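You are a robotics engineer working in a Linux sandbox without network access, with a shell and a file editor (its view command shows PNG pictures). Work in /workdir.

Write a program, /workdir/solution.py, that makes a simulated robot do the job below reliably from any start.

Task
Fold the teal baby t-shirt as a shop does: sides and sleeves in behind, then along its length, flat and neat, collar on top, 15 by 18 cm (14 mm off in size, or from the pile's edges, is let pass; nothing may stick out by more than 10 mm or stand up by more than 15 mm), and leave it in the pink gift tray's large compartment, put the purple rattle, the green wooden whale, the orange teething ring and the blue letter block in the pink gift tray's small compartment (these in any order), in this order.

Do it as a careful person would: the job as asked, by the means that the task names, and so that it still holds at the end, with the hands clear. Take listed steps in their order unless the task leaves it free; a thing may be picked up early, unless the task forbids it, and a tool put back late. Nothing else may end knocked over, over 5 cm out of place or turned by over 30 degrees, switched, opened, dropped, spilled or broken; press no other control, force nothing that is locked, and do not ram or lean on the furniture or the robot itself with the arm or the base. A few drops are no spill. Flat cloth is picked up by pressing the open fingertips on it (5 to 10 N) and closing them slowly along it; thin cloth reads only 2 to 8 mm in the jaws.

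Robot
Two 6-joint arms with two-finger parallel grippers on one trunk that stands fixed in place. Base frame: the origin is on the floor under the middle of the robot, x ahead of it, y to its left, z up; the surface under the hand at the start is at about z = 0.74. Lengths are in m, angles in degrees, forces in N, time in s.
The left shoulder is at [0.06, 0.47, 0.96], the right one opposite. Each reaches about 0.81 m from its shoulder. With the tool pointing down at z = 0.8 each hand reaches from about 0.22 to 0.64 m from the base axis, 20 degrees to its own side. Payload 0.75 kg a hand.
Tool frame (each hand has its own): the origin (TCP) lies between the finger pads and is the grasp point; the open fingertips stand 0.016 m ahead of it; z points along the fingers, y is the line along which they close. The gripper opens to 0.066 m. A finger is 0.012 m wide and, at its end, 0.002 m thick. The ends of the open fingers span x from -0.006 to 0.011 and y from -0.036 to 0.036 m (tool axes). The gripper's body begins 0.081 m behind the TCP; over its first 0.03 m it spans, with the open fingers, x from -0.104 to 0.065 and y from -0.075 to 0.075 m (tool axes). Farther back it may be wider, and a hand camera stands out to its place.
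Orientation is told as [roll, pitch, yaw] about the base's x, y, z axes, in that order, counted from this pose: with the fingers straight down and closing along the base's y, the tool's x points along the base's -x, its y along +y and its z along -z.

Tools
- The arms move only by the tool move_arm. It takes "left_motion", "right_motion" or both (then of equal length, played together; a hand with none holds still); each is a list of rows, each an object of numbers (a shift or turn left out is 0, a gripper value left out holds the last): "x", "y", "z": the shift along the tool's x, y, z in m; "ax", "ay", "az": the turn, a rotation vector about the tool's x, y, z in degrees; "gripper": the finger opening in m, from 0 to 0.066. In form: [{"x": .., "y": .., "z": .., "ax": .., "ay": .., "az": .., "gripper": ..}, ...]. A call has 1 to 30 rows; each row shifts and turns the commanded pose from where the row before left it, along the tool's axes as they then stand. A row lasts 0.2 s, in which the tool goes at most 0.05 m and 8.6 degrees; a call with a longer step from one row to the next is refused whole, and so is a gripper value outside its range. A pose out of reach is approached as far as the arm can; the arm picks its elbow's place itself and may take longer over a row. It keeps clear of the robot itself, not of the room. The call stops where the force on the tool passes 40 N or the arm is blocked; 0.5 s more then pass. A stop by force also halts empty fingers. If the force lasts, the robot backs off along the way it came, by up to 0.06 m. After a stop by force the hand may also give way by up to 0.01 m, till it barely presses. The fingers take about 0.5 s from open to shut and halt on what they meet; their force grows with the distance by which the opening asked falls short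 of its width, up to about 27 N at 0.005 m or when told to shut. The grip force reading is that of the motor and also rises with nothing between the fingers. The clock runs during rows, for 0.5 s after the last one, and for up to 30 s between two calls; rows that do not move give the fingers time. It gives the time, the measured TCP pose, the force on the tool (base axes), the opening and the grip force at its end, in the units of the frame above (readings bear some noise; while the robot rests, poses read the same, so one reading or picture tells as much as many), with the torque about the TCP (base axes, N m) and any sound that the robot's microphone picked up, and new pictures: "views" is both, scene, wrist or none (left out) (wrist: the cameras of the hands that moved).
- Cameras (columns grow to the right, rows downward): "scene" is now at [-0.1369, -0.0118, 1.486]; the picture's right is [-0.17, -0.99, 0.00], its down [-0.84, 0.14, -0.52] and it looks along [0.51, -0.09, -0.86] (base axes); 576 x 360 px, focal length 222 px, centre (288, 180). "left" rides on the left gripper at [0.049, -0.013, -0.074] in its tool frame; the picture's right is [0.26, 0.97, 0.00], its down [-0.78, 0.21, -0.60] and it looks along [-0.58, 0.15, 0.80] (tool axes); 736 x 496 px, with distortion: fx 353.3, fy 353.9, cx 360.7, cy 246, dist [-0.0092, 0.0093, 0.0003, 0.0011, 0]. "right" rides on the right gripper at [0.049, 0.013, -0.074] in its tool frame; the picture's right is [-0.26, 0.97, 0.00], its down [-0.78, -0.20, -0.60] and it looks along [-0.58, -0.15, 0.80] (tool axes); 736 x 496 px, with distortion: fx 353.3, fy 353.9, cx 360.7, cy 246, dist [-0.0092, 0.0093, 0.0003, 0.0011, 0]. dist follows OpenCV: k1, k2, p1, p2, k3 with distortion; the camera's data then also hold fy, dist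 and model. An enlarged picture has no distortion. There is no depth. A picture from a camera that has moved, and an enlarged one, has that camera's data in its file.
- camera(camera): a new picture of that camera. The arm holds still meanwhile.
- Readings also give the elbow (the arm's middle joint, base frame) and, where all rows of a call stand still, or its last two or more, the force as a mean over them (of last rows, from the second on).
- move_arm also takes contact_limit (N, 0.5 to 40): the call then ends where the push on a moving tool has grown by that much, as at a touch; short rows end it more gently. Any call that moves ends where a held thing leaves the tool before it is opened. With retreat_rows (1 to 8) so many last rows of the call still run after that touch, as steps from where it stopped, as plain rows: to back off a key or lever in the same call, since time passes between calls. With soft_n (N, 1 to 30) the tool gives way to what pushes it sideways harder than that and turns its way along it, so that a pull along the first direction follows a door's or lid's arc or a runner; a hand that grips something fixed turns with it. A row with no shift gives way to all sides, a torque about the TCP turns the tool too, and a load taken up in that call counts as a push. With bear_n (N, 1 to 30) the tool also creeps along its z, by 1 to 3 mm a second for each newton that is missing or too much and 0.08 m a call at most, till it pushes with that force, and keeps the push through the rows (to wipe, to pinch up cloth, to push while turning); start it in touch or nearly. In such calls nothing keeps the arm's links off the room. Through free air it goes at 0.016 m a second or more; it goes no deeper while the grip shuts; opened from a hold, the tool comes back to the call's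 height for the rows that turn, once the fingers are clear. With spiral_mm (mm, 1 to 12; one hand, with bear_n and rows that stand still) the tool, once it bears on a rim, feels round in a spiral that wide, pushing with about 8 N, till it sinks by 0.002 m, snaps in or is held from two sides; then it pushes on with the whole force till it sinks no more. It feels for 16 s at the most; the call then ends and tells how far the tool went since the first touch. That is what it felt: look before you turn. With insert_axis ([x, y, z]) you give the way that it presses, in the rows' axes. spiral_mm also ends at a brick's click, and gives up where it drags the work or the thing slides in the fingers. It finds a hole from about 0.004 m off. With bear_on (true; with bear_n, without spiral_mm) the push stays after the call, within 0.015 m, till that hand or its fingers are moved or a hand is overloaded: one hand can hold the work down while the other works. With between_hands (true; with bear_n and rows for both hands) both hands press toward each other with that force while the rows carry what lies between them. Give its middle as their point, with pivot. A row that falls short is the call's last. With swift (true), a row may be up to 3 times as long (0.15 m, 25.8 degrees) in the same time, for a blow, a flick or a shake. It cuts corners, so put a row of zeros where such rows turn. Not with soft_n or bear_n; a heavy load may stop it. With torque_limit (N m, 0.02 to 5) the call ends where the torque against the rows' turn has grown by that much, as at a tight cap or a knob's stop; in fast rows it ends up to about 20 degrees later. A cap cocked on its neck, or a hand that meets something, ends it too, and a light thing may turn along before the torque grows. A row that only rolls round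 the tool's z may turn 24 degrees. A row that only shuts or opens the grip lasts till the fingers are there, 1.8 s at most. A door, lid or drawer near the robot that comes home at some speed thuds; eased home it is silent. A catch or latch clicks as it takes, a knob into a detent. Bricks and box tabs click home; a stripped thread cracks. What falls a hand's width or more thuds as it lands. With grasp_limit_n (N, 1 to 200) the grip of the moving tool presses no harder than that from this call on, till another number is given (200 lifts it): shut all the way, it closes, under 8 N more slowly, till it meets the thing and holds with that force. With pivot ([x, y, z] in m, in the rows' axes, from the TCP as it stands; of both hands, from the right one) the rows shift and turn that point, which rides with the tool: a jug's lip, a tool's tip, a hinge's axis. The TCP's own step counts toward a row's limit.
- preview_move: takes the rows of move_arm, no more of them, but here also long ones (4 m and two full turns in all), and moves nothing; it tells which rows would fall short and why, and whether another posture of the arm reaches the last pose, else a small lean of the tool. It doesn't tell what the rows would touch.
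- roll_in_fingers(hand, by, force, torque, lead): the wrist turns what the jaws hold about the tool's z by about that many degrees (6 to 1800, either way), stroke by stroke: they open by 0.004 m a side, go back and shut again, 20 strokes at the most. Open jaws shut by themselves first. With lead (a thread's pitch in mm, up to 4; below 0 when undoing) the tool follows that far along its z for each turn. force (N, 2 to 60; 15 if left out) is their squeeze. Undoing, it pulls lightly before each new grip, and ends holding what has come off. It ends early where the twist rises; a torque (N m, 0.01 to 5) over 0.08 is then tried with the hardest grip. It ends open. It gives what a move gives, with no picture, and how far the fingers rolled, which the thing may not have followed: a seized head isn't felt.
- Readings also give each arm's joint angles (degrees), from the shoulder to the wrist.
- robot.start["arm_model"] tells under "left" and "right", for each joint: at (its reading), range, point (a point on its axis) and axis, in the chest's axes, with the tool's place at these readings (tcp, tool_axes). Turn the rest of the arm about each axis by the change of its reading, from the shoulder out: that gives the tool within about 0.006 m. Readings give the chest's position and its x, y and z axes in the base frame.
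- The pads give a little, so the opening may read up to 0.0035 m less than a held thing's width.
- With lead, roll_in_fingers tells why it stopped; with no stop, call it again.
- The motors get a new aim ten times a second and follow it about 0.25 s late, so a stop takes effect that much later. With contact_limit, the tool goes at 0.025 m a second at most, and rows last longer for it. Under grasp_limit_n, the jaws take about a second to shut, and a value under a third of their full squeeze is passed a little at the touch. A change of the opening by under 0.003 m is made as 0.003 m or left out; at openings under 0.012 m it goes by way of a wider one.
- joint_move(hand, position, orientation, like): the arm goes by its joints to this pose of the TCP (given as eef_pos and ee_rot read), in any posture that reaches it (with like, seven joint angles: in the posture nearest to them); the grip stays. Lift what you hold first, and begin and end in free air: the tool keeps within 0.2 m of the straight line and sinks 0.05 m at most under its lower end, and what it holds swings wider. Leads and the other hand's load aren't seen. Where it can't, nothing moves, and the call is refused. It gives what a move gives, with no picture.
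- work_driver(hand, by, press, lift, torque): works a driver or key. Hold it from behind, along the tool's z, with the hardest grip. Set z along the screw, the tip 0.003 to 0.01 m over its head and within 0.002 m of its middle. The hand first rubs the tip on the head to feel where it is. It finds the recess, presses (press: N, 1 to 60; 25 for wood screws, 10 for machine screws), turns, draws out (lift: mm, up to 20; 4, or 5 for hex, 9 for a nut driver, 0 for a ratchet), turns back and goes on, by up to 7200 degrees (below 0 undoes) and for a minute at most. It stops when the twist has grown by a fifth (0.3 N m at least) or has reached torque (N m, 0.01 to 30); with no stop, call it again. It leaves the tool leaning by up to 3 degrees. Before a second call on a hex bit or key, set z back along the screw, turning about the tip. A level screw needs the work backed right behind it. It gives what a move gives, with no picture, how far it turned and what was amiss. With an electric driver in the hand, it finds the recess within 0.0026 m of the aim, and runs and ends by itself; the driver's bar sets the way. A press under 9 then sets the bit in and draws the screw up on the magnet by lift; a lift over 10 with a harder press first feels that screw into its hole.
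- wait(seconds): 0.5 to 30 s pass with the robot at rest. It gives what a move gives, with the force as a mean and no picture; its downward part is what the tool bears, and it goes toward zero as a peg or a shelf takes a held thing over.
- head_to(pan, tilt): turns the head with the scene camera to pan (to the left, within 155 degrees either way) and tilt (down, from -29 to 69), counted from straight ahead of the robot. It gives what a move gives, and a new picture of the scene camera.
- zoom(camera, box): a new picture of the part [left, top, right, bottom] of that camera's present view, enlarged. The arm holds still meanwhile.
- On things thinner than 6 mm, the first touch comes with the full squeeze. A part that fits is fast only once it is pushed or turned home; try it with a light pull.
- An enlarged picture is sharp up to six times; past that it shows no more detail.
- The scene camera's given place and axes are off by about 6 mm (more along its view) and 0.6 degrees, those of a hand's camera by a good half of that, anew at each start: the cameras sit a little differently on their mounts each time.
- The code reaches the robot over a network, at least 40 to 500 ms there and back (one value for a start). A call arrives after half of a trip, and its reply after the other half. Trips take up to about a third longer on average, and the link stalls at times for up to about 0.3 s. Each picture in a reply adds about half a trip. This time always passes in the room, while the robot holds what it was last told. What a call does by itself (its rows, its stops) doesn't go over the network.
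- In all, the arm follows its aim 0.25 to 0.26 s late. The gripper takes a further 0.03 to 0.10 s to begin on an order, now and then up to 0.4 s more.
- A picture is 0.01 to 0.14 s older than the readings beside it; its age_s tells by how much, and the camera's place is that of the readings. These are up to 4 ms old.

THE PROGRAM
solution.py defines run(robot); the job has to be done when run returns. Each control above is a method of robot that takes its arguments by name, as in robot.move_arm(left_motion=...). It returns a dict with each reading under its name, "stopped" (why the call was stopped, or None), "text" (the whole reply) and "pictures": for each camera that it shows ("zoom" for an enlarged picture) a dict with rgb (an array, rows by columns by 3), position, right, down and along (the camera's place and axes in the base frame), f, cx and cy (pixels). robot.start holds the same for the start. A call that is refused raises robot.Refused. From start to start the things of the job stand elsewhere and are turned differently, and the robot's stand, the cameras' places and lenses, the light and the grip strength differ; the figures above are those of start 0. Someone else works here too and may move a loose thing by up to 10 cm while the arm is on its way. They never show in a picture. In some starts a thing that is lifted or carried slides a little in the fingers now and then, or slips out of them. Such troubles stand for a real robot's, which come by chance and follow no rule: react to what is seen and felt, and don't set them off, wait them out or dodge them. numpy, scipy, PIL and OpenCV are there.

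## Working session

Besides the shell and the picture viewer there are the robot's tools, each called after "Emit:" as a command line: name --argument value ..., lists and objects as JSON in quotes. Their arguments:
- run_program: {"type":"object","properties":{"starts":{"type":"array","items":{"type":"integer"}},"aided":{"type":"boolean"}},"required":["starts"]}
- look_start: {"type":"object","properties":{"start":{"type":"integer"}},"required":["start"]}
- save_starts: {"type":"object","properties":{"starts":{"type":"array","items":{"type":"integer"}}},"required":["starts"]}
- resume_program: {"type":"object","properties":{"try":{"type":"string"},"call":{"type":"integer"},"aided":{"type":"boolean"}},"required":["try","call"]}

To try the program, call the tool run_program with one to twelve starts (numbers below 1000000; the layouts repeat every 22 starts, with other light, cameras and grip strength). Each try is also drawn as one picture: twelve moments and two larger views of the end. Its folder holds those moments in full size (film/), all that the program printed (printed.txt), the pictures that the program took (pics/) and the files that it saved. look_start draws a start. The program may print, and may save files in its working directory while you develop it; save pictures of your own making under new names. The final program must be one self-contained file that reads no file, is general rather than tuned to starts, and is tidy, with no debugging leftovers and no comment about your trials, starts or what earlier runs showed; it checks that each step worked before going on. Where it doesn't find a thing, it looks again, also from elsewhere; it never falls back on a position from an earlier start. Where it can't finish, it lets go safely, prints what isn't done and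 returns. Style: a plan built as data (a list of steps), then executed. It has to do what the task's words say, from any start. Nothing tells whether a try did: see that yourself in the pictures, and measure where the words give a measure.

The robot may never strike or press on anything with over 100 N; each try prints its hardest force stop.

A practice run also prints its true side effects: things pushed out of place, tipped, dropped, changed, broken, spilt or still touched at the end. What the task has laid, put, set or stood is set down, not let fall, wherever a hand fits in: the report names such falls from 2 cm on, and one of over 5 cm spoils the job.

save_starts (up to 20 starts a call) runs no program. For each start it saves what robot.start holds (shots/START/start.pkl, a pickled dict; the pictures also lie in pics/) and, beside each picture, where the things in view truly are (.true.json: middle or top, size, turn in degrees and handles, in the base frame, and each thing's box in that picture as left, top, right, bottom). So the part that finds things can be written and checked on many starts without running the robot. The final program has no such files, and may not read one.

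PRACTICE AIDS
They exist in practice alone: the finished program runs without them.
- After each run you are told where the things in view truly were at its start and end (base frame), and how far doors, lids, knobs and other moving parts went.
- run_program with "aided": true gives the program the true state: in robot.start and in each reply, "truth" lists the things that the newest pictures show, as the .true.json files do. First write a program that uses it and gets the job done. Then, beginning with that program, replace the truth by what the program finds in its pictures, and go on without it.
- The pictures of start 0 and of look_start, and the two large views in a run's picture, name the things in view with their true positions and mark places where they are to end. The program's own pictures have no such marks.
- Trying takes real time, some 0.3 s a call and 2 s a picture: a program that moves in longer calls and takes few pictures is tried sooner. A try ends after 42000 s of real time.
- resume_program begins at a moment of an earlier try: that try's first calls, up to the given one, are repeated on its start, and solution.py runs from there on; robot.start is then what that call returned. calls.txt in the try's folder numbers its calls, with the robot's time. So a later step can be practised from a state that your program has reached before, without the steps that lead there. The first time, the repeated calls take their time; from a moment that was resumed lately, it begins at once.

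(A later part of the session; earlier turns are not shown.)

```bash
cd /workdir; mkdir -p dev; cat > solution.py <<'E'
import numpy as np, time, json
def run(robot):
    t0=time.time()
    def show(r,tag):
        print(tag,'wall %.1f'%(time.time()-t0),'t',r['time'],r['left_eef_pos'],r['left_ee_rot'],r['left_contact_force'],r['right_eef_pos'],r['right_ee_rot'],r['right_contact_force'],r['stopped'])
    print(json.dumps(robot.start.get('truth'),default=str))
    print([k for k in dir(robot) if not k.startswith('_')])
    r=robot.move_arm(left_motion=[{}]*2,right_motion=[{}]*2); show(r,'zero'); print(r['text']); print(r.keys())
    r=robot.move_arm(left_motion=[{}]*2,right_motion=[{}]*2); show(r,'zero')
    r=robot.move_arm(left_motion=[{'y':0.02,'x':0.005}]*10,right_motion=[{'y':-0.04,'x':0.005}]*10); show(r,'side')
    r=robot.move_arm(left_motion=[{}]*2,right_motion=[{}]*2); show(r,'zero')
    r=robot.move_arm(left_motion=[{'z':0.001}]*1,right_motion=[{'z':0.001}]*1); show(r,'1mm')
    r=robot.move_arm(left_motion=[{'z':0.001}]*1,right_motion=[{'z':0.001}]*1); show(r,'1mm')
    r=robot.move_arm(left_motion=[{'z':0.01}]*1,right_motion=[{'z':0.01}]*1); show(r,'10mm')
    r=robot.move_arm(left_motion=[{'z':-0.01}]*1,right_motion=[{'z':-0.01}]*1); show(r,'-10mm')
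    r=robot.head_to(pan=0,tilt=52); show(r,'head'); print(r['text'])
    p=r['pictures']['scene']; print({k:v for k,v in p.items() if k!='rgb'})
    r=robot.zoom(camera='scene',box=[208,110,368,240]); print(r['text'], r.keys()); p=r['pictures']['zoom']; print({k:v for k,v in p.items() if k!='rgb'},p['rgb'].shape, time.time()-t0)
    r=robot.zoom(camera='scene',box=[144,90,432,270]); p=r['pictures']['zoom']; print({k:v for k,v in p.items() if k!='rgb'},p['rgb'].shape, time.time()-t0)
    r=robot.zoom(camera='scene',box=[240,110,336,170]); p=r['pictures']['zoom']; print({k:v for k,v in p.items() if k!='rgb'},p['rgb'].shape, time.time()-t0)
    print(json.dumps(r.get('truth'),default=str))
    r=robot.preview_move(left_motion=[{'x':-0.3,'y':-0.4,'z':0.25}]); print(r['text'], r.keys())
    r=robot.wait(seconds=5); show(r,'wait')
E
```

```text
(no output)
```

Emit:
run_program --starts '[0]' --aided true

```text
start 0: the program ran to its end; ended at 20 s after 14 calls; force stops 0; side effects: none; picture: runs/004_start0/film.png
truly, at the start (base frame, m): pink gift tray's large compartment top [0.474, -0.369, 0.744], turned -80.0 degrees; teal baby t-shirt middle [0.445, 0.018, 0.742], its own corners (two of the hem, then the upper outer ends) [[0.269, -0.125, 0.742], [0.256, 0.143, 0.745], [0.522, 0.231, 0.743], [0.542, -0.187, 0.743]], the middle of its top edge [0.605, 0.026, 0.742], 100% lying open; purple rattle middle [0.339, 0.403, 0.756], turned 14.0 degrees; pink gift tray's small compartment top [0.639, -0.341, 0.744], turned -80.0 degrees; green wooden whale middle [0.646, 0.297, 0.75], turned -63.0 degrees; orange teething ring middle [0.414, 0.233, 0.748], turned 60.0 degrees; blue letter block middle [0.432, 0.336, 0.758], turned -48.0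 degrees; pink gift tray middle [0.532, -0.36, 0.765], turned -80.0 degrees
truly, at the end (base frame, m): pink gift tray's large compartment top [0.474, -0.369, 0.744], turned -80.0 degrees; teal baby t-shirt middle [0.445, 0.018, 0.742], its own corners (two of the hem, then the upper outer ends) [[0.269, -0.125, 0.742], [0.256, 0.143, 0.745], [0.522, 0.231, 0.743], [0.542, -0.187, 0.743]], the middle of its top edge [0.605, 0.026, 0.742], 100% lying open; purple rattle middle [0.339, 0.403, 0.756], turned 14.0 degrees; pink gift tray's small compartment top [0.639, -0.341, 0.744], turned -80.0 degrees; green wooden whale middle [0.646, 0.297, 0.75], turned -63.0 degrees; orange teething ring middle [0.414, 0.233, 0.748], turned 60.0 degrees; blue letter block middle [0.432, 0.336, 0.758], turned -48.0 degrees; blue marble box middle [0.34, -0.755, 0.758], turned -85.0 degrees; pink gift tray middle [0.532, -0.36, 0.765], turned -80.0 degrees; green puzzle box middle [0.44, -0.755, 0.758], turned -93.0 degrees; orange jacks box middle [0.54, -0.765, 0.755], turned -83.0 degrees
88.0, 'cy': 180.0, 'age_s': 0.025} (360, 576, 3) 8.305312395095825
{'position': array([-1.2830e-01,  1.0000e-04,  1.4949e+00]), 'right': array([ 0.0014, -1.    ,  0.    ]), 'down': array([-0.7882, -0.0011, -0.6154]), 'along': array([ 0.6154,  0.0009, -0.7882]), 'f': 1329.2, 'cx': 288.0, 'cy': 420.0, 'age_s': 0.024} (360, 576, 3) 8.81397294998169
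[{"name": "pink gift tray's large compartment", "top": [0.474, -0.369, 0.744], "size": [0.184, 0.214], "yaw": -80.0}, {"name": "teal baby t-shirt", "centre": [0.445, 0.018, 0.742], "corners": [[0.269, -0.125, 0.742], [0.542, -0.187, 0.743], [0.522, 0.231, 0.743], [0.256, 0.143, 0.745]], "top_z": 0.749, "own_corners": [[0.269, -0.125, 0.742], [0.256, 0.143, 0.745], [0.522, 0.231, 0.743], [0.542, -0.187, 0.743]], "lies_open": 1.0, "neck": [0.605, 0.026, 0.742]}, {"name": "purple rattle", "centre": [0.339, 0.403, 0.756], "size": [0.096, 0.036, 0.031], "yaw": 14.0, "tilt": 0, "foot_top_z": [0.74, 0.771]}, {"name": "pink gift tray's small compartment", "top": [0.639, -0.341, 0.744], "size": [0.184, 0.114], "yaw": -80.0}, {"name": "green wooden whale", "centre": [0.646, 0.297, 0.75], "size": [0.063, 0.02, 0.032], "yaw": -63.0, "tilt": 90, "foot_top_z": [0.74, 0.76]}, {"name": "orange teething ring", "centre": [0.414, 0.233, 0.748], "size": [0.052, 0.049, 0.016], "yaw": 60.0, "tilt": 0, "foot_top_z": [0.74, 0.756]}, {"name": "blue letter block", "centre": [0.432, 0.336, 0.758], "size": [0.036, 0.036, 0.036], "yaw": -48.0, "tilt": 0, "foot_top_z": [0.74, 0.776]}, {"name": "blue marble box", "centre": [0.34, -0.755, 0.758], "size": [0.07, 0.05, 0.036], "yaw": -85.0, "tilt": 0, "foot_top_z": [0.74, 0.776]}, {"name": "pink gift tray", "centre": [0.532, -0.36, 0.765], "size": [0.19, 0.336, 0.05], "yaw": -80.0, "tilt": 0, "foot_top_z": [0.74, 0.79]}, {"name": "green puzzle box", "centre": [0.44, -0.755, 0.758], "size": [0.075, 0.055, 0.036], "yaw": -93.0, "tilt": 0, "foot_top_z": [0.74, 0.776]}, {"name": "orange jacks box", "centre": [0.54, -0.765, 0.755], "size": [0.062, 0.044, 0.03], "yaw": -83.0, "tilt": 0, "foot_top_z": [0.74, 0.77]}]
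left hand would fall short: row 1 (row 1: joint 2 at its end (1 is at the shoulder); short by 0.111 m and 0.0 degrees; no clear posture reaches the last pose from here) dict_keys(['stopped', 'text', 'left hand would fall short', 'truth', 'pictures'])
wait wall 11.8 t 19.6 [0.334, 0.4881, 1.0631] [-0.2, 1.2, -0.1] [0.2, 0.2, -2.4] [0.2909, -0.4917, 1.0055] [0.3, 1.1, 0.2] [1.3, 0.0, -2.2] None
```

```bash
cd /workdir; ls -R runs/004_start0 | head -50; cut -c1-400 runs/004_start0/printed.txt | head -70; cat runs/004_start0/calls.txt | cut -c1-200
```

```text
runs/004_start0:
calls.txt
film
film.png
pics
printed.txt
solution.py

runs/004_start0/film:
00_0s.png
01_0s.png
02_5s.png
03_5s.png
04_11s.png
05_11s.png
06_12s.png
07_12s.png
08_20s.png
09_20s.png
10_20s.png
11_20s.png

runs/004_start0/pics:
000_left.json
000_left.png
000_right.json
000_right.png
000_scene.json
000_scene.png
011_scene.json
011_scene.png
012_zoom.json
012_zoom.png
013_zoom.json
013_zoom.png
014_zoom.json
014_zoom.png
[{"name": "pink gift tray's large compartment", "top": [0.474, -0.369, 0.744], "size": [0.184, 0.214], "yaw": -80.0}, {"name": "teal baby t-shirt", "centre": [0.445, 0.018, 0.742], "corners": [[0.269, -0.125, 0.742], [0.542, -0.187, 0.743], [0.522, 0.231, 0.743], [0.256, 0.143, 0.745]], "top_z": 0.749, "own_corners": [[0.269, -0.125, 0.742], [0.256, 0.143, 0.745], [0.522, 0.231, 0.743], [0.542, -0
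['Refused', 'start']
zero wall 0.6 t 1.1 [0.3839, 0.2884, 1.0659] [0.4, 0.8, -0.1] [3.2, -0.8, 2.9] [0.3397, -0.0914, 1.007] [-0.7, 0.6, 0.3] [-0.7, -1.3, -1.3] None
time: 1.1
left_eef_pos: [0.3839, 0.2884, 1.0659]
left_ee_rot: [0.4, 0.8, -0.1]
left_contact_force: [3.2, -0.8, 2.9]
left_mean force: [2.76, -1.54, 1.97]
left_wrist_torque: [0.15, 0.09, 0.04]
left_opening: 0.0659
left_grasp_force: 0.0
left_joint angles: [29.2, 2.9, 0.0, 85.3, 0.1, 92.7, 29.1]
left_elbow: [0.125, 0.4328, 1.2569]
right_eef_pos: [0.3397, -0.0914, 1.007]
right_ee_rot: [-0.7, 0.6, 0.3]
right_contact_force: [-0.7, -1.3, -1.3]
right_mean force: [-1.0, -1.71, -0.99]
right_wrist_torque: [0.17, -0.15, 0.01]
right_opening: 0.0659
right_grasp_force: 0.0
right_joint angles: [53.5, 23.4, 0.0, 67.5, 0.1, 90.0, 53.2]
right_elbow: [0.1629, -0.3301, 1.2118]
left joints allow a turn about the tool's z of: [200.0, -140.0]
right joints allow a turn about the tool's z of: [120.0, -220.0]
chest position: [-0.0001, 0.0, 0.96]
chest axes: [[1.0, 0.0, 0.0], [0.0, 1.0, 0.0], [0.0, 0.0, 1.0]]
head pan, tilt: [-9.6, 58.8]
dict_keys(['stopped', 'text', 'time', 'left_eef_pos', 'left_ee_rot', 'left_contact_force', 'left_mean force', 'left_wrist_torque', 'left_opening', 'left_grasp_force', 'left_joint angles', 'left_elbow', 'right_eef_pos', 'right_ee_rot', 'right_contact_force', 'right_mean force', 'right_wrist_torque', 'right_opening', 'right_grasp_force', 'right_joint angles', 'right_elbow', "left joints allow a turn
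zero wall 1.4 t 2.3 [0.3839, 0.2884, 1.0659] [0.4, 0.8, -0.1] [2.3, -1.8, 2.5] [0.3397, -0.0914, 1.0071] [-0.7, 0.6, 0.3] [-1.5, -2.0, -1.3] None
side wall 3.1 t 5.2 [0.3372, 0.4879, 1.0683] [-0.1, 0.6, -0.1] [7.0, 0.4, 2.0] [0.2954, -0.4935, 1.0094] [0.3, 0.6, 0.1] [6.5, 0.0, 1.0] None
zero wall 3.8 t 6.4 [0.3368, 0.4879, 1.0682] [-0.1, 0.7, -0.1] [5.8, 0.9, 1.6] [0.2951, -0.4938, 1.0094] [0.3, 0.6, 0.2] [6.5, -0.2, 1.5] None
1mm wall 4.4 t 7.4 [0.3368, 0.4883, 1.0679] [-0.1, 0.7, -0.1] [6.5, 0.2, 3.1] [0.2941, -0.4937, 1.0086] [0.3, 0.8, 0.2] [5.5, -0.9, 1.5] None
1mm wall 4.9 t 8.5 [0.3361, 0.4884, 1.0673] [-0.1, 0.8, -0.1] [5.1, 0.2, 3.9] [0.2931, -0.4931, 1.0079] [0.3, 0.9, 0.2] [5.9, -1.4, 2.0] None
10mm wall 5.5 t 9.5 [0.3352, 0.488, 1.0561] [-0.1, 1.0, -0.1] [6.0, 1.1, 3.3] [0.2919, -0.4926, 1.0001] [0.3, 0.7, 0.2] [3.6, -0.9, 2.4] None
-10mm wall 6.1 t 10.6 [0.3336, 0.4882, 1.061] [-0.2, 1.5, -0.1] [-0.8, -0.6, -4.9] [0.2904, -0.4916, 1.0038] [0.4, 1.3, 0.2] [1.5, -0.9, -4.0] None
head wall 7.2 t 12.0 [0.3336, 0.4881, 1.0615] [-0.2, 1.5, -0.1] [0.1, 0.2, -4.7] [0.2906, -0.4916, 1.0043] [0.4, 1.2, 0.2] [2.2, 0.2, -5.0] None
time: 12.0
left_eef_pos: [0.3336, 0.4881, 1.0615]
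left_ee_rot: [-0.2, 1.5, -0.1]
left_contact_force: [0.1, 0.2, -4.7]
left_wrist_torque: [0.1, -0.23, 0.0]
left_opening: 0.0659
left_grasp_force: 0.1
left_joint angles: [-3.8, -15.1, 0.0, 105.8, 0.1, 90.8, -4.0]
left_elbow: [0.0401, 0.4691, 1.265]
right_eef_pos: [0.2906, -0.4916, 1.0043]
right_ee_rot: [0.4, 1.2, 0.2]
right_contact_force: [2.2, 0.2, -5.0]
right_wrist_torque: [-0.01, -0.2, 0.02]
right_opening: 0.0659
right_grasp_force: 0.0
right_joint angles: [-5.6, -22.3, 0.0, 123.0, 0.2, 80.5, -5.8]
right_elbow: [0.0019, -0.4639, 1.2599]
chest position: [-0.0001, 0.0, 0.96]
chest axes: [[1.0, 0.0, 0.0], [0.0, 1.0, 0.0], [0.0, 0.0, 1.0]]
head pan, tilt: [0.1, 52.0]
{'position': array([-1.2830e-01,  1.0000e-04,  1.4948e+00]), 'right': array([ 0.0013, -1.    ,  0.    ]), 'down': array([-0.7882, -0.001 , -0.6154]), 'along': array([ 0.6154,  0.0008, -0.7882]), 'f': 221.5, 'cx': 288.0, 'cy': 180.0, 'age_s': 0.034}
2.77 times; it has an f, cx and cy of its own dict_keys(['stopped', 'text', '2.77 times; it has an f, cx and cy of its own', 'truth', 'pictures'])
{'position': array([-1.2830e-01,  1.0000e-04,  1.4949e+00]), 'right': array([ 0.0014, -1.    ,  0.    ]), 'down': array([-0.7882, -0.0011, -0.6154]), 'along': array([ 0.6154,  0.0009, -0.7882]), 'f': 613.5, 'cx': 288.0, 'cy': 193.8, 'age_s': 0.029} (360, 576, 3) 7.802820920944214
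{'position': array([-1.2830e-01,  1.0000e-04,  1.4949e+00]), 'right': array([ 0.0014, -1.    ,  0.    ]), 'down': array([-0.7882, -0.0011, -0.6154]), 'along': array([ 0.6154,  0.0009, -0.7882]), 'f': 443.1, 'cx': 288.0, 'cy': 180.0, 'age_s': 0.025} (360, 576, 3) 8.305312395095825
{'position': array([-1.2830e-01,  1.0000e-04,  1.4949e+00]), 'right': array([ 0.0014, -1.    ,  0.    ]), 'down': array([-0.7882, -0.0011, -0.6154]), 'along': array([ 0.6154,  0.0009, -0.7882]), 'f': 1329.2, 'cx': 288.0, 'cy': 420.0, 'age_s': 0.024} (360, 576, 3) 8.81397294998169
[{"name": "pink gift tray's large compartment", "top": [0.474, -0.369, 0.744], "size": [0.184, 0.214], "yaw": -80.0}, {"name": "teal baby t-shirt", "centre": [0.445, 0.018, 0.742], "corners": [[0.269, -0.125, 0.742], [0.542, -0.187, 0.743], [0.522, 0.231, 0.743], [0.256, 0.143, 0.745]], "top_z": 0.749, "own_corners": [[0.269, -0.125, 0.742], [0.256, 0.143, 0.745], [0.522, 0.231, 0.743], [0.542, -0
left hand would fall short: row 1 (row 1: joint 2 at its end (1 is at the shoulder); short by 0.111 m and 0.0 degrees; no clear posture reaches the last pose from here) dict_keys(['stopped', 'text', 'left hand would fall short', 'truth', 'pictures'])
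wait wall 11.8 t 19.6 [0.334, 0.4881, 1.0631] [-0.2, 1.2, -0.1] [0.2, 0.2, -2.4] [0.2909, -0.4917, 1.0055] [0.3, 1.1, 0.2] [1.3, 0.0, -2.2] None
1 1.1 s move_arm
2 2.3 s move_arm
3 5.2 s move_arm
4 6.4 s move_arm
5 7.4 s move_arm
6 8.5 s move_arm
7 9.5 s move_arm
8 10.6 s move_arm
9 12.0 s head_to
10 12.5 s zoom
11 12.9 s zoom
12 13.4 s zoom
13 13.9 s preview_move
14 19.6 s wait
```

View /workdir/runs/004_start0/film.png

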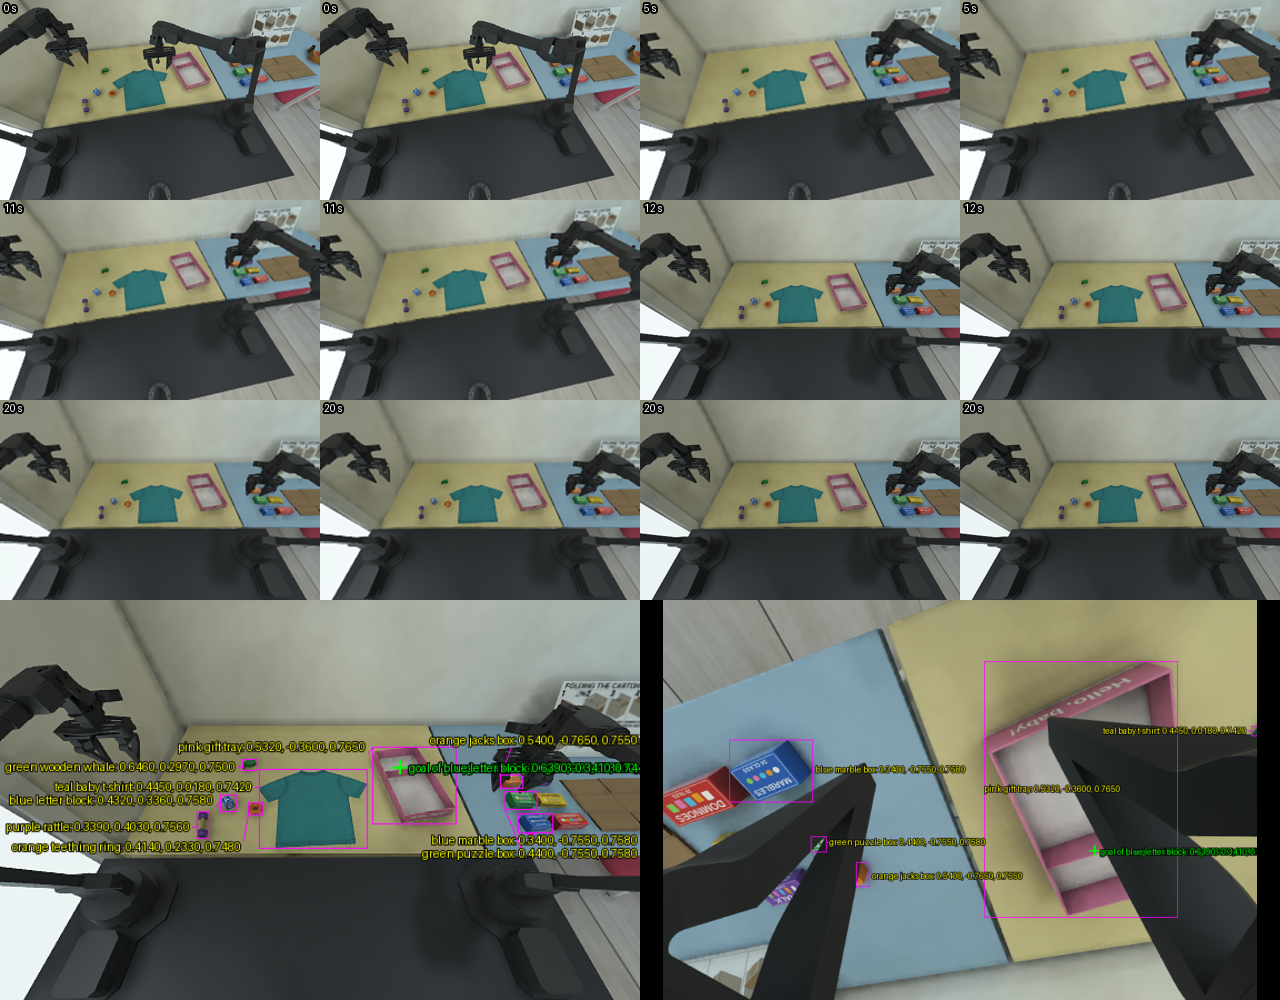

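```bash
cd /workdir; python3 - <<'E'
import cv2, numpy as np
a=[cv2.imread(f'runs/004_start0/pics/{n}_zoom.png') for n in ('012','013','014')]
cv2.imwrite('tmp/a.png',np.vstack([cv2.resize(a[0],None,fx=2,fy=2,interpolation=cv2.INTER_CUBIC),np.hstack(a[1:])]))
E
```

```text
(no output)
```

View /workdir/tmp/a.png

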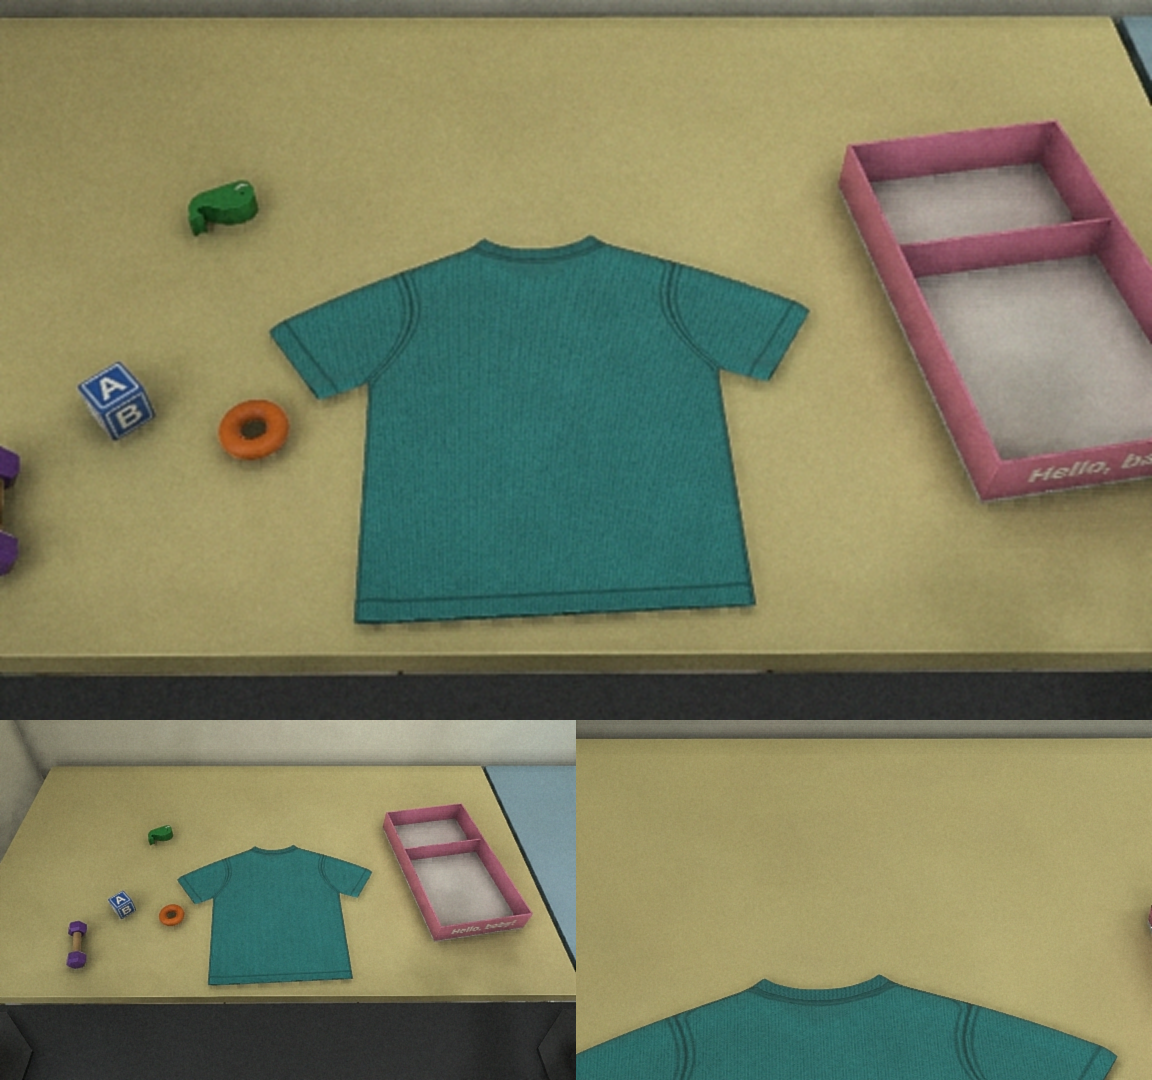

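```bash
cd /workdir; cat > dev/base.py <<'E'
import numpy as np, cv2, time, json
from scipy.spatial.transform import Rotation as Rot

DOWN = np.diag([-1., 1., -1.])
TABLE = 0.74
TIP = 0.016
SHOULDER = {'left': np.array([0.06, 0.47]), 'right': np.array([0.06, -0.47])}
HANDS = ('left', 'right')

def rotv(v): return Rot.from_rotvec(v).as_matrix()
def logr(R): return Rot.from_matrix(R).as_rotvec()
def Rz(d): return rotv([0, 0, np.radians(d)])
def Ry(d): return rotv([0, np.radians(d), 0])
def Rx(d): return rotv([np.radians(d), 0, 0])
def orient(heading, tilt=0., roll=0.): return Rz(heading) @ Ry(-tilt) @ Rx(roll) @ DOWN
def rpy(R): return Rot.from_matrix(R @ DOWN).as_euler('xyz', degrees=True)
def V(*a): return np.array(a, float)

def project(pic, P):
    P = np.atleast_2d(P) - pic['position']
    z = P @ pic['along']
    x, y = P @ pic['right'] / z, P @ pic['down'] / z
    if 'dist' in pic:
        k1, k2, p1, p2, k3 = pic['dist']; r2 = x*x+y*y; s = 1+k1*r2+k2*r2*r2+k3*r2**3
        x, y = x*s+2*p1*x*y+p2*(r2+2*x*x), y*s+p1*(r2+2*y*y)+2*p2*x*y
    return np.stack([pic['cx'] + pic['f']*x, pic['cy'] + pic.get('fy', pic['f'])*y], -1)

def topview(pic, x0, x1, y0, y1, res=0.001, z=TABLE+0.002):
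    xs = np.arange(x1, x0, -res); ys = np.arange(y1, y0, -res)
    X, Y = np.meshgrid(xs, ys, indexing='ij')
    uv = project(pic, np.stack([X.ravel(), Y.ravel(), np.full(X.size, z)], -1)).astype(np.float32).reshape(*X.shape, 2)
    return cv2.remap(pic['rgb'], uv[..., 0]-0.5, uv[..., 1]-0.5, cv2.INTER_LINEAR)

class Bot:
    def __init__(s, robot):
        s.robot = robot; s.r = robot.start; s.t0 = time.time(); s.n = 0
        s.cmd = {h: s.read(h) for h in HANDS}
        s.scene = robot.start['pictures'].get('scene')
    def read(s, h):
        return np.array(s.r[h+'_eef_pos']), Rot.from_euler('xyz', s.r[h+'_ee_rot'], degrees=True).as_matrix() @ DOWN
    def tip(s, h):
        p, R = s.read(h); return p + TIP*R[:, 2]
    def rebase(s, *hs):
        for h in hs: s.cmd[h] = s.read(h)
    def log(s, tag, hs=HANDS):
        o = '%-10s w%.0f t%.1f' % (tag, time.time()-s.t0, s.r['time'])
        for h in hs:
            p, R = s.read(h); cp, cR = s.cmd[h]
            o += ' | %s tip %s dev %s drot %s F %s op %.4f g %.1f' % (h[0], np.round(s.tip(h), 4), np.round((p-cp)*1000, 1), np.round(np.degrees(logr(R@cR.T)), 1), s.r.get(h+'_mean force', s.r[h+'_contact_force']), s.r[h+'_opening'], s.r[h+'_grasp_force'])
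        print(o, s.r['stopped'] or '')
    def play(s, paths, tag='', **kw):
        "paths: hand -> list of (tip, R, grip or None)"
        n = max(len(p) for p in paths.values())
        for a in range(0, n, 30):
            args = {}
            for h, path in paths.items():
                path = path + [path[-1]]*(n-len(path)); rows = []
                p0, R0 = s.cmd[h]
                for t, R, g in path[a:a+30]:
                    p = t - TIP*R[:, 2]
                    d = R0.T @ (p-p0); w = np.degrees(logr(R0.T @ R))
                    row = dict(zip(('x', 'y', 'z', 'ax', 'ay', 'az'), [round(float(v), 6) for v in (*d, *w)]))
                    if g is not None: row['gripper'] = float(g)
                    rows.append(row); p0, R0 = p, R
                args[h+'_motion'] = rows; s.cmd[h] = (p0, R0)
            s.r = s.robot.move_arm(**args, **kw)
            s.log(tag, list(paths))
            if s.r['stopped']:
                s.rebase(*paths); break
        return s.r
    def ctip(s, h):
        p, R = s.cmd[h]; return p + TIP*R[:, 2], R
    def go(s, goals, step=0.035, turn=7.5, grip=None, tag='go', hold=0, **kw):
        n = 1
        for h, (t, R) in goals.items():
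            t0, R0 = s.ctip(h)
            a = np.linalg.norm(logr(R0.T@R))
            n = max(n, int(np.ceil((np.linalg.norm(t-t0)+a*TIP)/step)), int(np.ceil(np.degrees(a)/turn)))
        paths = {}
        for h, (t, R) in goals.items():
            t0, R0 = s.ctip(h); w = logr(R0.T@R)
            paths[h] = [(t0+(t-t0)*k/n, R0@rotv(w*k/n), grip) for k in range(1, n+1)] + [(t, R, grip)]*hold
        return s.play(paths, tag, **kw)
    def shift(s, hs, d, **kw):
        return s.go({h: (s.ctip(h)[0]+V(*d), s.ctip(h)[1]) for h in hs}, **kw)
    def grip(s, hs, gs, tag='grip', **kw):
        return s.play({h: [(*s.ctip(h), g) for g in gs] for h in hs}, tag, **kw)
    def head(s, pan, tilt):
        s.r = s.robot.head_to(pan=pan, tilt=tilt); s.scene = s.r['pictures']['scene']
    def zoom(s, c, k, tag=None):
        u, v = project(s.scene, V(*c))[0]; H, W = s.scene['rgb'].shape[:2]; w, h = W/k/2, H/k/2
        u = np.clip(u, w, W-w); v = np.clip(v, h, H-h)
        r = s.robot.zoom(camera='scene', box=[int(u-w), int(v-h), int(u+w), int(v+h)])
        p = r['pictures']['zoom']; s.truth = r.get('truth')
        if tag: s.save(p['rgb'], tag)
        return p
    def cam(s, c, tag=None):
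        r = s.robot.camera(camera=c); p = r['pictures'][c]; s.truth = r.get('truth')
        if tag: s.save(p['rgb'], tag)
        return p
    def save(s, rgb, tag):
        s.n += 1; cv2.imwrite('d%02d_%s.jpg' % (s.n, tag), rgb[..., ::-1], [cv2.IMWRITE_JPEG_QUALITY, 92])
    def thing(s, name, truth=None):
        for t in truth or s.truth:
            if t['name'].endswith(name): return t

def shirt_frame(t):
    oc = np.array(t['own_corners'])[:, :2]; hem = (oc[0]+oc[1])/2; d = np.array(t['neck'][:2])-hem
    a = np.arctan2(d[1], d[0]); e = V(np.cos(a), np.sin(a)); n = V(-e[1], e[0])
    return (lambda u, v, z=0.: V(*(hem+u*e+v*n), TABLE+z)), np.degrees(a)
E
cat > dev/sheet.py <<'E'
import sys, glob, cv2, numpy as np, os
def sheet(files, out, cols=3, w=576):
    ims=[]
    for f in files:
        im=cv2.imread(f); h=int(w*360/576)
        k=min(w/im.shape[1],h/im.shape[0]); im=cv2.resize(im,None,fx=k,fy=k,interpolation=cv2.INTER_AREA if k<1 else cv2.INTER_CUBIC)
        c=np.zeros((h,w,3),np.uint8); c[:im.shape[0],:im.shape[1]]=im[:h,:w]
        lab=os.path.basename(os.path.dirname(f))[:14]+' '+os.path.basename(f)[:-4]
        cv2.putText(c,lab,(4,14),0,0.45,(0,0,0),3); cv2.putText(c,lab,(4,14),0,0.45,(255,255,255),1); ims.append(c)
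    while len(ims)%cols: ims.append(np.zeros_like(ims[0]))
    cv2.imwrite(out,np.vstack([np.hstack(ims[i:i+cols]) for i in range(0,len(ims),cols)]))
if __name__=='__main__':
    cols=int(sys.argv[1]); w=int(sys.argv[2]); files=[f for p in sys.argv[3:] for f in sorted(glob.glob(p))]
    sheet(files,'/workdir/tmp/a.png',cols,w); print(len(files))
E
python3 - <<'E'
import sys; sys.path.insert(0,'dev')
from base import *
p=json.load(open('runs/004_start0/pics/012_zoom.json')); p={k:np.array(v) if isinstance(v,list) else v for k,v in p.items()}
p['rgb']=cv2.imread('runs/004_start0/pics/012_zoom.png')[...,::-1].copy()
tv=topview(p,0.2,0.7,-0.3,0.3,0.0005)
hsv=cv2.cvtColor(tv,cv2.COLOR_RGB2HSV); m=((hsv[...,0]>70)&(hsv[...,0]<100)&(hsv[...,1]>80)).astype(np.uint8)
c=max(cv2.findContours(m,cv2.RETR_EXTERNAL,cv2.CHAIN_APPROX_NONE)[0],key=cv2.contourArea)
a=cv2.approxPolyDP(c,5,True)[:,0]; P=np.stack([0.7-a[:,1]*0.0005,0.3-a[:,0]*0.0005],-1)
print(P.round(3))
t=[t for t in json.load(open('shots/0/pics/000_scene.true.json'))['things'] if 'shirt' in t['name']][0]
S,ang=shirt_frame(t); o=S(0,0)[:2]; print(((P-o)@Rz(ang)[:2,:2]).round(3)); print(((np.array(t['own_corners'])[:,:2]-o)@Rz(ang)[:2,:2]).round(3))
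E
cat > dev/e1.py <<'E'
def run(robot):
    b = Bot(robot); S, ang = shirt_frame(b.thing('shirt', robot.start['truth']))
    b.head(0, 52)
    b.go({'right': (V(0.3, -0.3, 0.95), orient(20)), 'left': (S(0.245, 0.175, 0.05), orient(-20))}, grip=0.035)
    C = S(0.2, 0.08)
    b.zoom(C, 3.5, 'hover'); b.cam('left', 'hover')
    b.shift(['left'], (0, 0, -0.07), step=0.005, contact_limit=5, tag='touch'); print(b.r['text'])
    b.zoom(C, 3.5, 'touch'); b.cam('left', 'touch')
    b.grip(['left'], [0.035]*4+list(np.linspace(0.03, 0, 8))+[0, 0], bear_n=7, tag='pinch'); print(b.r['text'])
    b.zoom(C, 3.5, 'pinch'); b.cam('left', 'pinch')
    b.shift(['left'], (0, -0.01, 0.04), step=0.01, tag='lift')
    b.zoom(C, 3.5, 'lift'); b.cam('left', 'lift')
    R = orient(-20); 
    path = []
    for a in np.linspace(25, 170, 20):
        path.append((S(0.245, 0.075+0.1*np.cos(np.radians(a)), 0.08*np.sin(np.radians(a))+0.005), orient(-20-20*(a-25)/145, 30*(a-25)/145), None))
    b.play({'left': path[:10]}, 'arc'); b.zoom(C, 3.5, 'mid')
    b.play({'left': path[10:]}, 'arc'); b.zoom(C, 3.5, 'end')
    b.grip(['left'], [0.01, 0.02, 0.03, 0.03]); b.zoom(C, 3.5, 'open')
    b.shift(['left'], (-0.03, 0.03, 0.06), step=0.015)
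    b.go({'left': (V(0.3, 0.3, 0.95), orient(-20))})
    b.zoom(C, 3.5, 'done'); print(b.thing('shirt'))
E
cat dev/base.py dev/e1.py > solution.py
```

```text
[[ 0.544 -0.185]
 [ 0.57  -0.136]
 [ 0.612 -0.029]
 [ 0.622 -0.011]
 [ 0.612  0.007]
 [ 0.607  0.032]
 [ 0.608  0.055]
 [ 0.618  0.081]
 [ 0.605  0.095]
 [ 0.571  0.165]
 [ 0.524  0.242]
 [ 0.518  0.246]
 [ 0.511  0.244]
 [ 0.45   0.201]
 [ 0.449  0.195]
 [ 0.464  0.166]
 [ 0.462  0.162]
 [ 0.259  0.15 ]
 [ 0.259  0.092]
 [ 0.272 -0.12 ]
 [ 0.476 -0.111]
 [ 0.479 -0.115]
 [ 0.468 -0.15 ]
 [ 0.54  -0.188]]
[[ 0.271 -0.208]
 [ 0.3   -0.16 ]
 [ 0.347 -0.055]
 [ 0.359 -0.037]
 [ 0.349 -0.019]
 [ 0.346  0.006]
 [ 0.347  0.029]
 [ 0.359  0.054]
 [ 0.347  0.069]
 [ 0.316  0.141]
 [ 0.272  0.219]
 [ 0.266  0.224]
 [ 0.26   0.223]
 [ 0.197  0.182]
 [ 0.196  0.177]
 [ 0.209  0.147]
 [ 0.207  0.143]
 [ 0.003  0.141]
 [ 0.001  0.083]
 [ 0.003 -0.129]
 [ 0.207 -0.13 ]
 [ 0.21  -0.134]
 [ 0.198 -0.169]
 [ 0.267 -0.21 ]]
[[-0.    -0.134]
 [ 0.     0.134]
 [ 0.27   0.209]
 [ 0.269 -0.21 ]]
```

Emit:
run_program --starts '[0]' --aided true

```text
start 0: the program ran to its end; ended at 36 s after 22 calls; force stops 0; side effects: none; picture: runs/005_start0/film.png
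truly, at the start (base frame, m): pink gift tray's large compartment top [0.474, -0.369, 0.744], turned -80.0 degrees; teal baby t-shirt middle [0.445, 0.018, 0.742], its own corners (two of the hem, then the upper outer ends) [[0.269, -0.125, 0.742], [0.256, 0.143, 0.745], [0.522, 0.231, 0.743], [0.542, -0.187, 0.743]], the middle of its top edge [0.605, 0.026, 0.742], 100% lying open; purple rattle middle [0.339, 0.403, 0.756], turned 14.0 degrees; pink gift tray's small compartment top [0.639, -0.341, 0.744], turned -80.0 degrees; green wooden whale middle [0.646, 0.297, 0.75], turned -63.0 degrees; orange teething ring middle [0.414, 0.233, 0.748], turned 60.0 degrees; blue letter block middle [0.432, 0.336, 0.758], turned -48.0 degrees; pink gift tray middle [0.532, -0.36, 0.765], turned -80.0 degrees
truly, at the end (base frame, m): pink gift tray's large compartment top [0.474, -0.369, 0.744], turned -80.0 degrees; teal baby t-shirt middle [0.447, 0.004, 0.746], its own corners (two of the hem, then the upper outer ends) [[0.277, -0.115, 0.742], [0.273, 0.067, 0.746], [0.502, 0.026, 0.747], [0.551, -0.166, 0.742]], the middle of its top edge [0.603, 0.047, 0.742], 75% lying open; purple rattle middle [0.339, 0.403, 0.756], turned 14.0 degrees; pink gift tray's small compartment top [0.639, -0.341, 0.744], turned -80.0 degrees; green wooden whale middle [0.646, 0.297, 0.75], turned -63.0 degrees; orange teething ring middle [0.414, 0.233, 0.748], turned 60.0 degrees; blue letter block middle [0.432, 0.336, 0.758], turned -48.0 degrees; pink gift tray middle [0.532, -0.36, 0.765], turned -80.0 degrees
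 about the tool's z of: [180.0, -160.0]
chest position: [-0.0002, 0.0, 0.96]
chest axes: [[1.0, 0.0, 0.0001], [0.0, 1.0, 0.0], [-0.0001, 0.0, 1.0]]
head pan, tilt: [0.1, 52.0]
stopped in row 13 (left hand): the force on the tool changed by as much as was asked; the commanded pose now lies on the row's line, as far along as the tool got
pinch      w94 t18.5 | l tip [0.505  0.1945 0.7418] dev [ 2.3 -0.7 -0.6] drot [-0.1 -0.7 -0.1] F [-2.26, 1.96, 9.17] op 0.0021 g 14.2 
time: 18.5
left_eef_pos: [0.5047, 0.1946, 0.7578]
left_ee_rot: [0.0, -1.1, -19.7]
left_contact_force: [-2.5, 2.3, 9.1]
left_mean force: [-2.26, 1.96, 9.17]
left_wrist_torque: [-0.05, 0.0, 0.01]
left_opening: 0.0021
left_grasp_force: 14.2
left_joint angles: [31.9, 48.4, 0.0, 73.2, -0.3, 57.4, 12.3]
left_elbow: [0.2841, 0.331, 1.115]
right_eef_pos: [0.2987, -0.2985, 0.9635]
right_ee_rot: [0.2, 0.3, 19.8]
right_contact_force: [-0.7, 0.3, -0.6]
right_mean force: [-0.87, -0.4, -0.45]
right_wrist_torque: [0.01, -0.11, 0.0]
right_opening: 0.035
right_grasp_force: 0.0
right_joint angles: [35.5, -8.8, 0.0, 118.8, 0.3, 70.3, 15.5]
right_elbow: [0.0701, -0.4629, 1.266]
left joints allow a turn about the tool's z of: [180.0, -160.0]
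chest position: [-0.0002, 0.0, 0.96]
chest axes: [[1.0, 0.0, 0.0002], [0.0, 1.0, 0.0], [-0.0002, 0.0, 1.0]]
head pan, tilt: [0.1, 52.0]
lift       w114 t21.3 | l tip [0.4935 0.1907 0.757 ] dev [ -8.5   5.1 -25.4] drot [ 1.5  1.7 -0.2] F [0.2, -0.6, -5.8] op 0.0021 g 13.8 
arc        w135 t25.0 | l tip [0.4975 0.0917 0.8141] dev [ -6.1   1.9 -10.6] drot [ 0.6  0.8 -0.3] F [-7.9, 7.3, 1.4] op 0.0021 g 14.3 
arc        w155 t28.3 | l tip [ 0.5081 -0.0033  0.7529] dev [-0.2 -1.1 -5.9] drot [0.5 0.1 0. ] F [2.5, -2.6, 2.7] op 0.0021 g 13.4 
grip       w173 t30.5 | l tip [ 0.5066 -0.004   0.7512] dev [-1.7 -1.7 -7.6] drot [ 0.3  0.1 -0.4] F [0.67, -0.58, 2.61] op 0.0300 g 0.0 
go         w190 t32.9 | l tip [0.4759 0.0299 0.7936] dev [ -2.1   1.9 -25. ] drot [ 1.4  1.1 -0.2] F [8.8, -9.2, -5.0] op 0.0301 g 0.2 
go         w194 t35.9 | l tip [0.2997 0.299  0.9413] dev [-0.3 -1.  -8.7] drot [ 0.2 -0.2 -0.3] F [6.6, -4.1, -0.2] op 0.0301 g 0.1 
{'name': 'teal baby t-shirt', 'centre': [0.447, 0.004, 0.746], 'corners': [[0.277, -0.115, 0.742], [0.551, -0.166, 0.742], [0.613, 0.093, 0.742], [0.263, 0.082, 0.743]], 'top_z': 0.779, 'own_corners': [[0.277, -0.115, 0.742], [0.273, 0.067, 0.746], [0.502, 0.026, 0.747], [0.551, -0.166, 0.742]], 'lies_open': 0.75, 'neck': [0.603, 0.047, 0.742]}
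```

```bash
cd /workdir; grep -E '^\S+ +w[0-9]' runs/005_start0/printed.txt; python3 dev/sheet.py 3 600 'runs/005_start0/d*.jpg'
```

```text
go         w3 t4.3 | r tip [ 0.2987 -0.2982  0.9475] dev [-1.2  1.8 -2.5] drot [ 0.1  0.4 -0.2] F [6.4, 4.7, 0.4] op 0.0350 g 0.2 | l tip [0.4985 0.1984 0.7922] dev [0.1 2.5 2.2] drot [0.1 0.2 0.3] F [-10.0, 5.8, 1.5] op 0.0350 g 0.1 
touch      w13 t8.8 | l tip [0.5025 0.1952 0.7424] dev [ 3.9 -0.6 22.4] drot [-0.2 -0.3  0.4] F [7.3, -4.5, 0.7] op 0.0349 g 0.0 stopped in row 13 (left hand): the force on the tool changed by as much as was asked; the commanded pose now lies on the row's line, as far along as the tool got
pinch      w94 t18.5 | l tip [0.505  0.1945 0.7418] dev [ 2.3 -0.7 -0.6] drot [-0.1 -0.7 -0.1] F [-2.26, 1.96, 9.17] op 0.0021 g 14.2 
lift       w114 t21.3 | l tip [0.4935 0.1907 0.757 ] dev [ -8.5   5.1 -25.4] drot [ 1.5  1.7 -0.2] F [0.2, -0.6, -5.8] op 0.0021 g 13.8 
arc        w135 t25.0 | l tip [0.4975 0.0917 0.8141] dev [ -6.1   1.9 -10.6] drot [ 0.6  0.8 -0.3] F [-7.9, 7.3, 1.4] op 0.0021 g 14.3 
arc        w155 t28.3 | l tip [ 0.5081 -0.0033  0.7529] dev [-0.2 -1.1 -5.9] drot [0.5 0.1 0. ] F [2.5, -2.6, 2.7] op 0.0021 g 13.4 
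grip       w173 t30.5 | l tip [ 0.5066 -0.004   0.7512] dev [-1.7 -1.7 -7.6] drot [ 0.3  0.1 -0.4] F [0.67, -0.58, 2.61] op 0.0300 g 0.0 
go         w190 t32.9 | l tip [0.4759 0.0299 0.7936] dev [ -2.1   1.9 -25. ] drot [ 1.4  1.1 -0.2] F [8.8, -9.2, -5.0] op 0.0301 g 0.2 
go         w194 t35.9 | l tip [0.2997 0.299  0.9413] dev [-0.3 -1.  -8.7] drot [ 0.2 -0.2 -0.3] F [6.6, -4.1, -0.2] op 0.0301 g 0.1 
12
```

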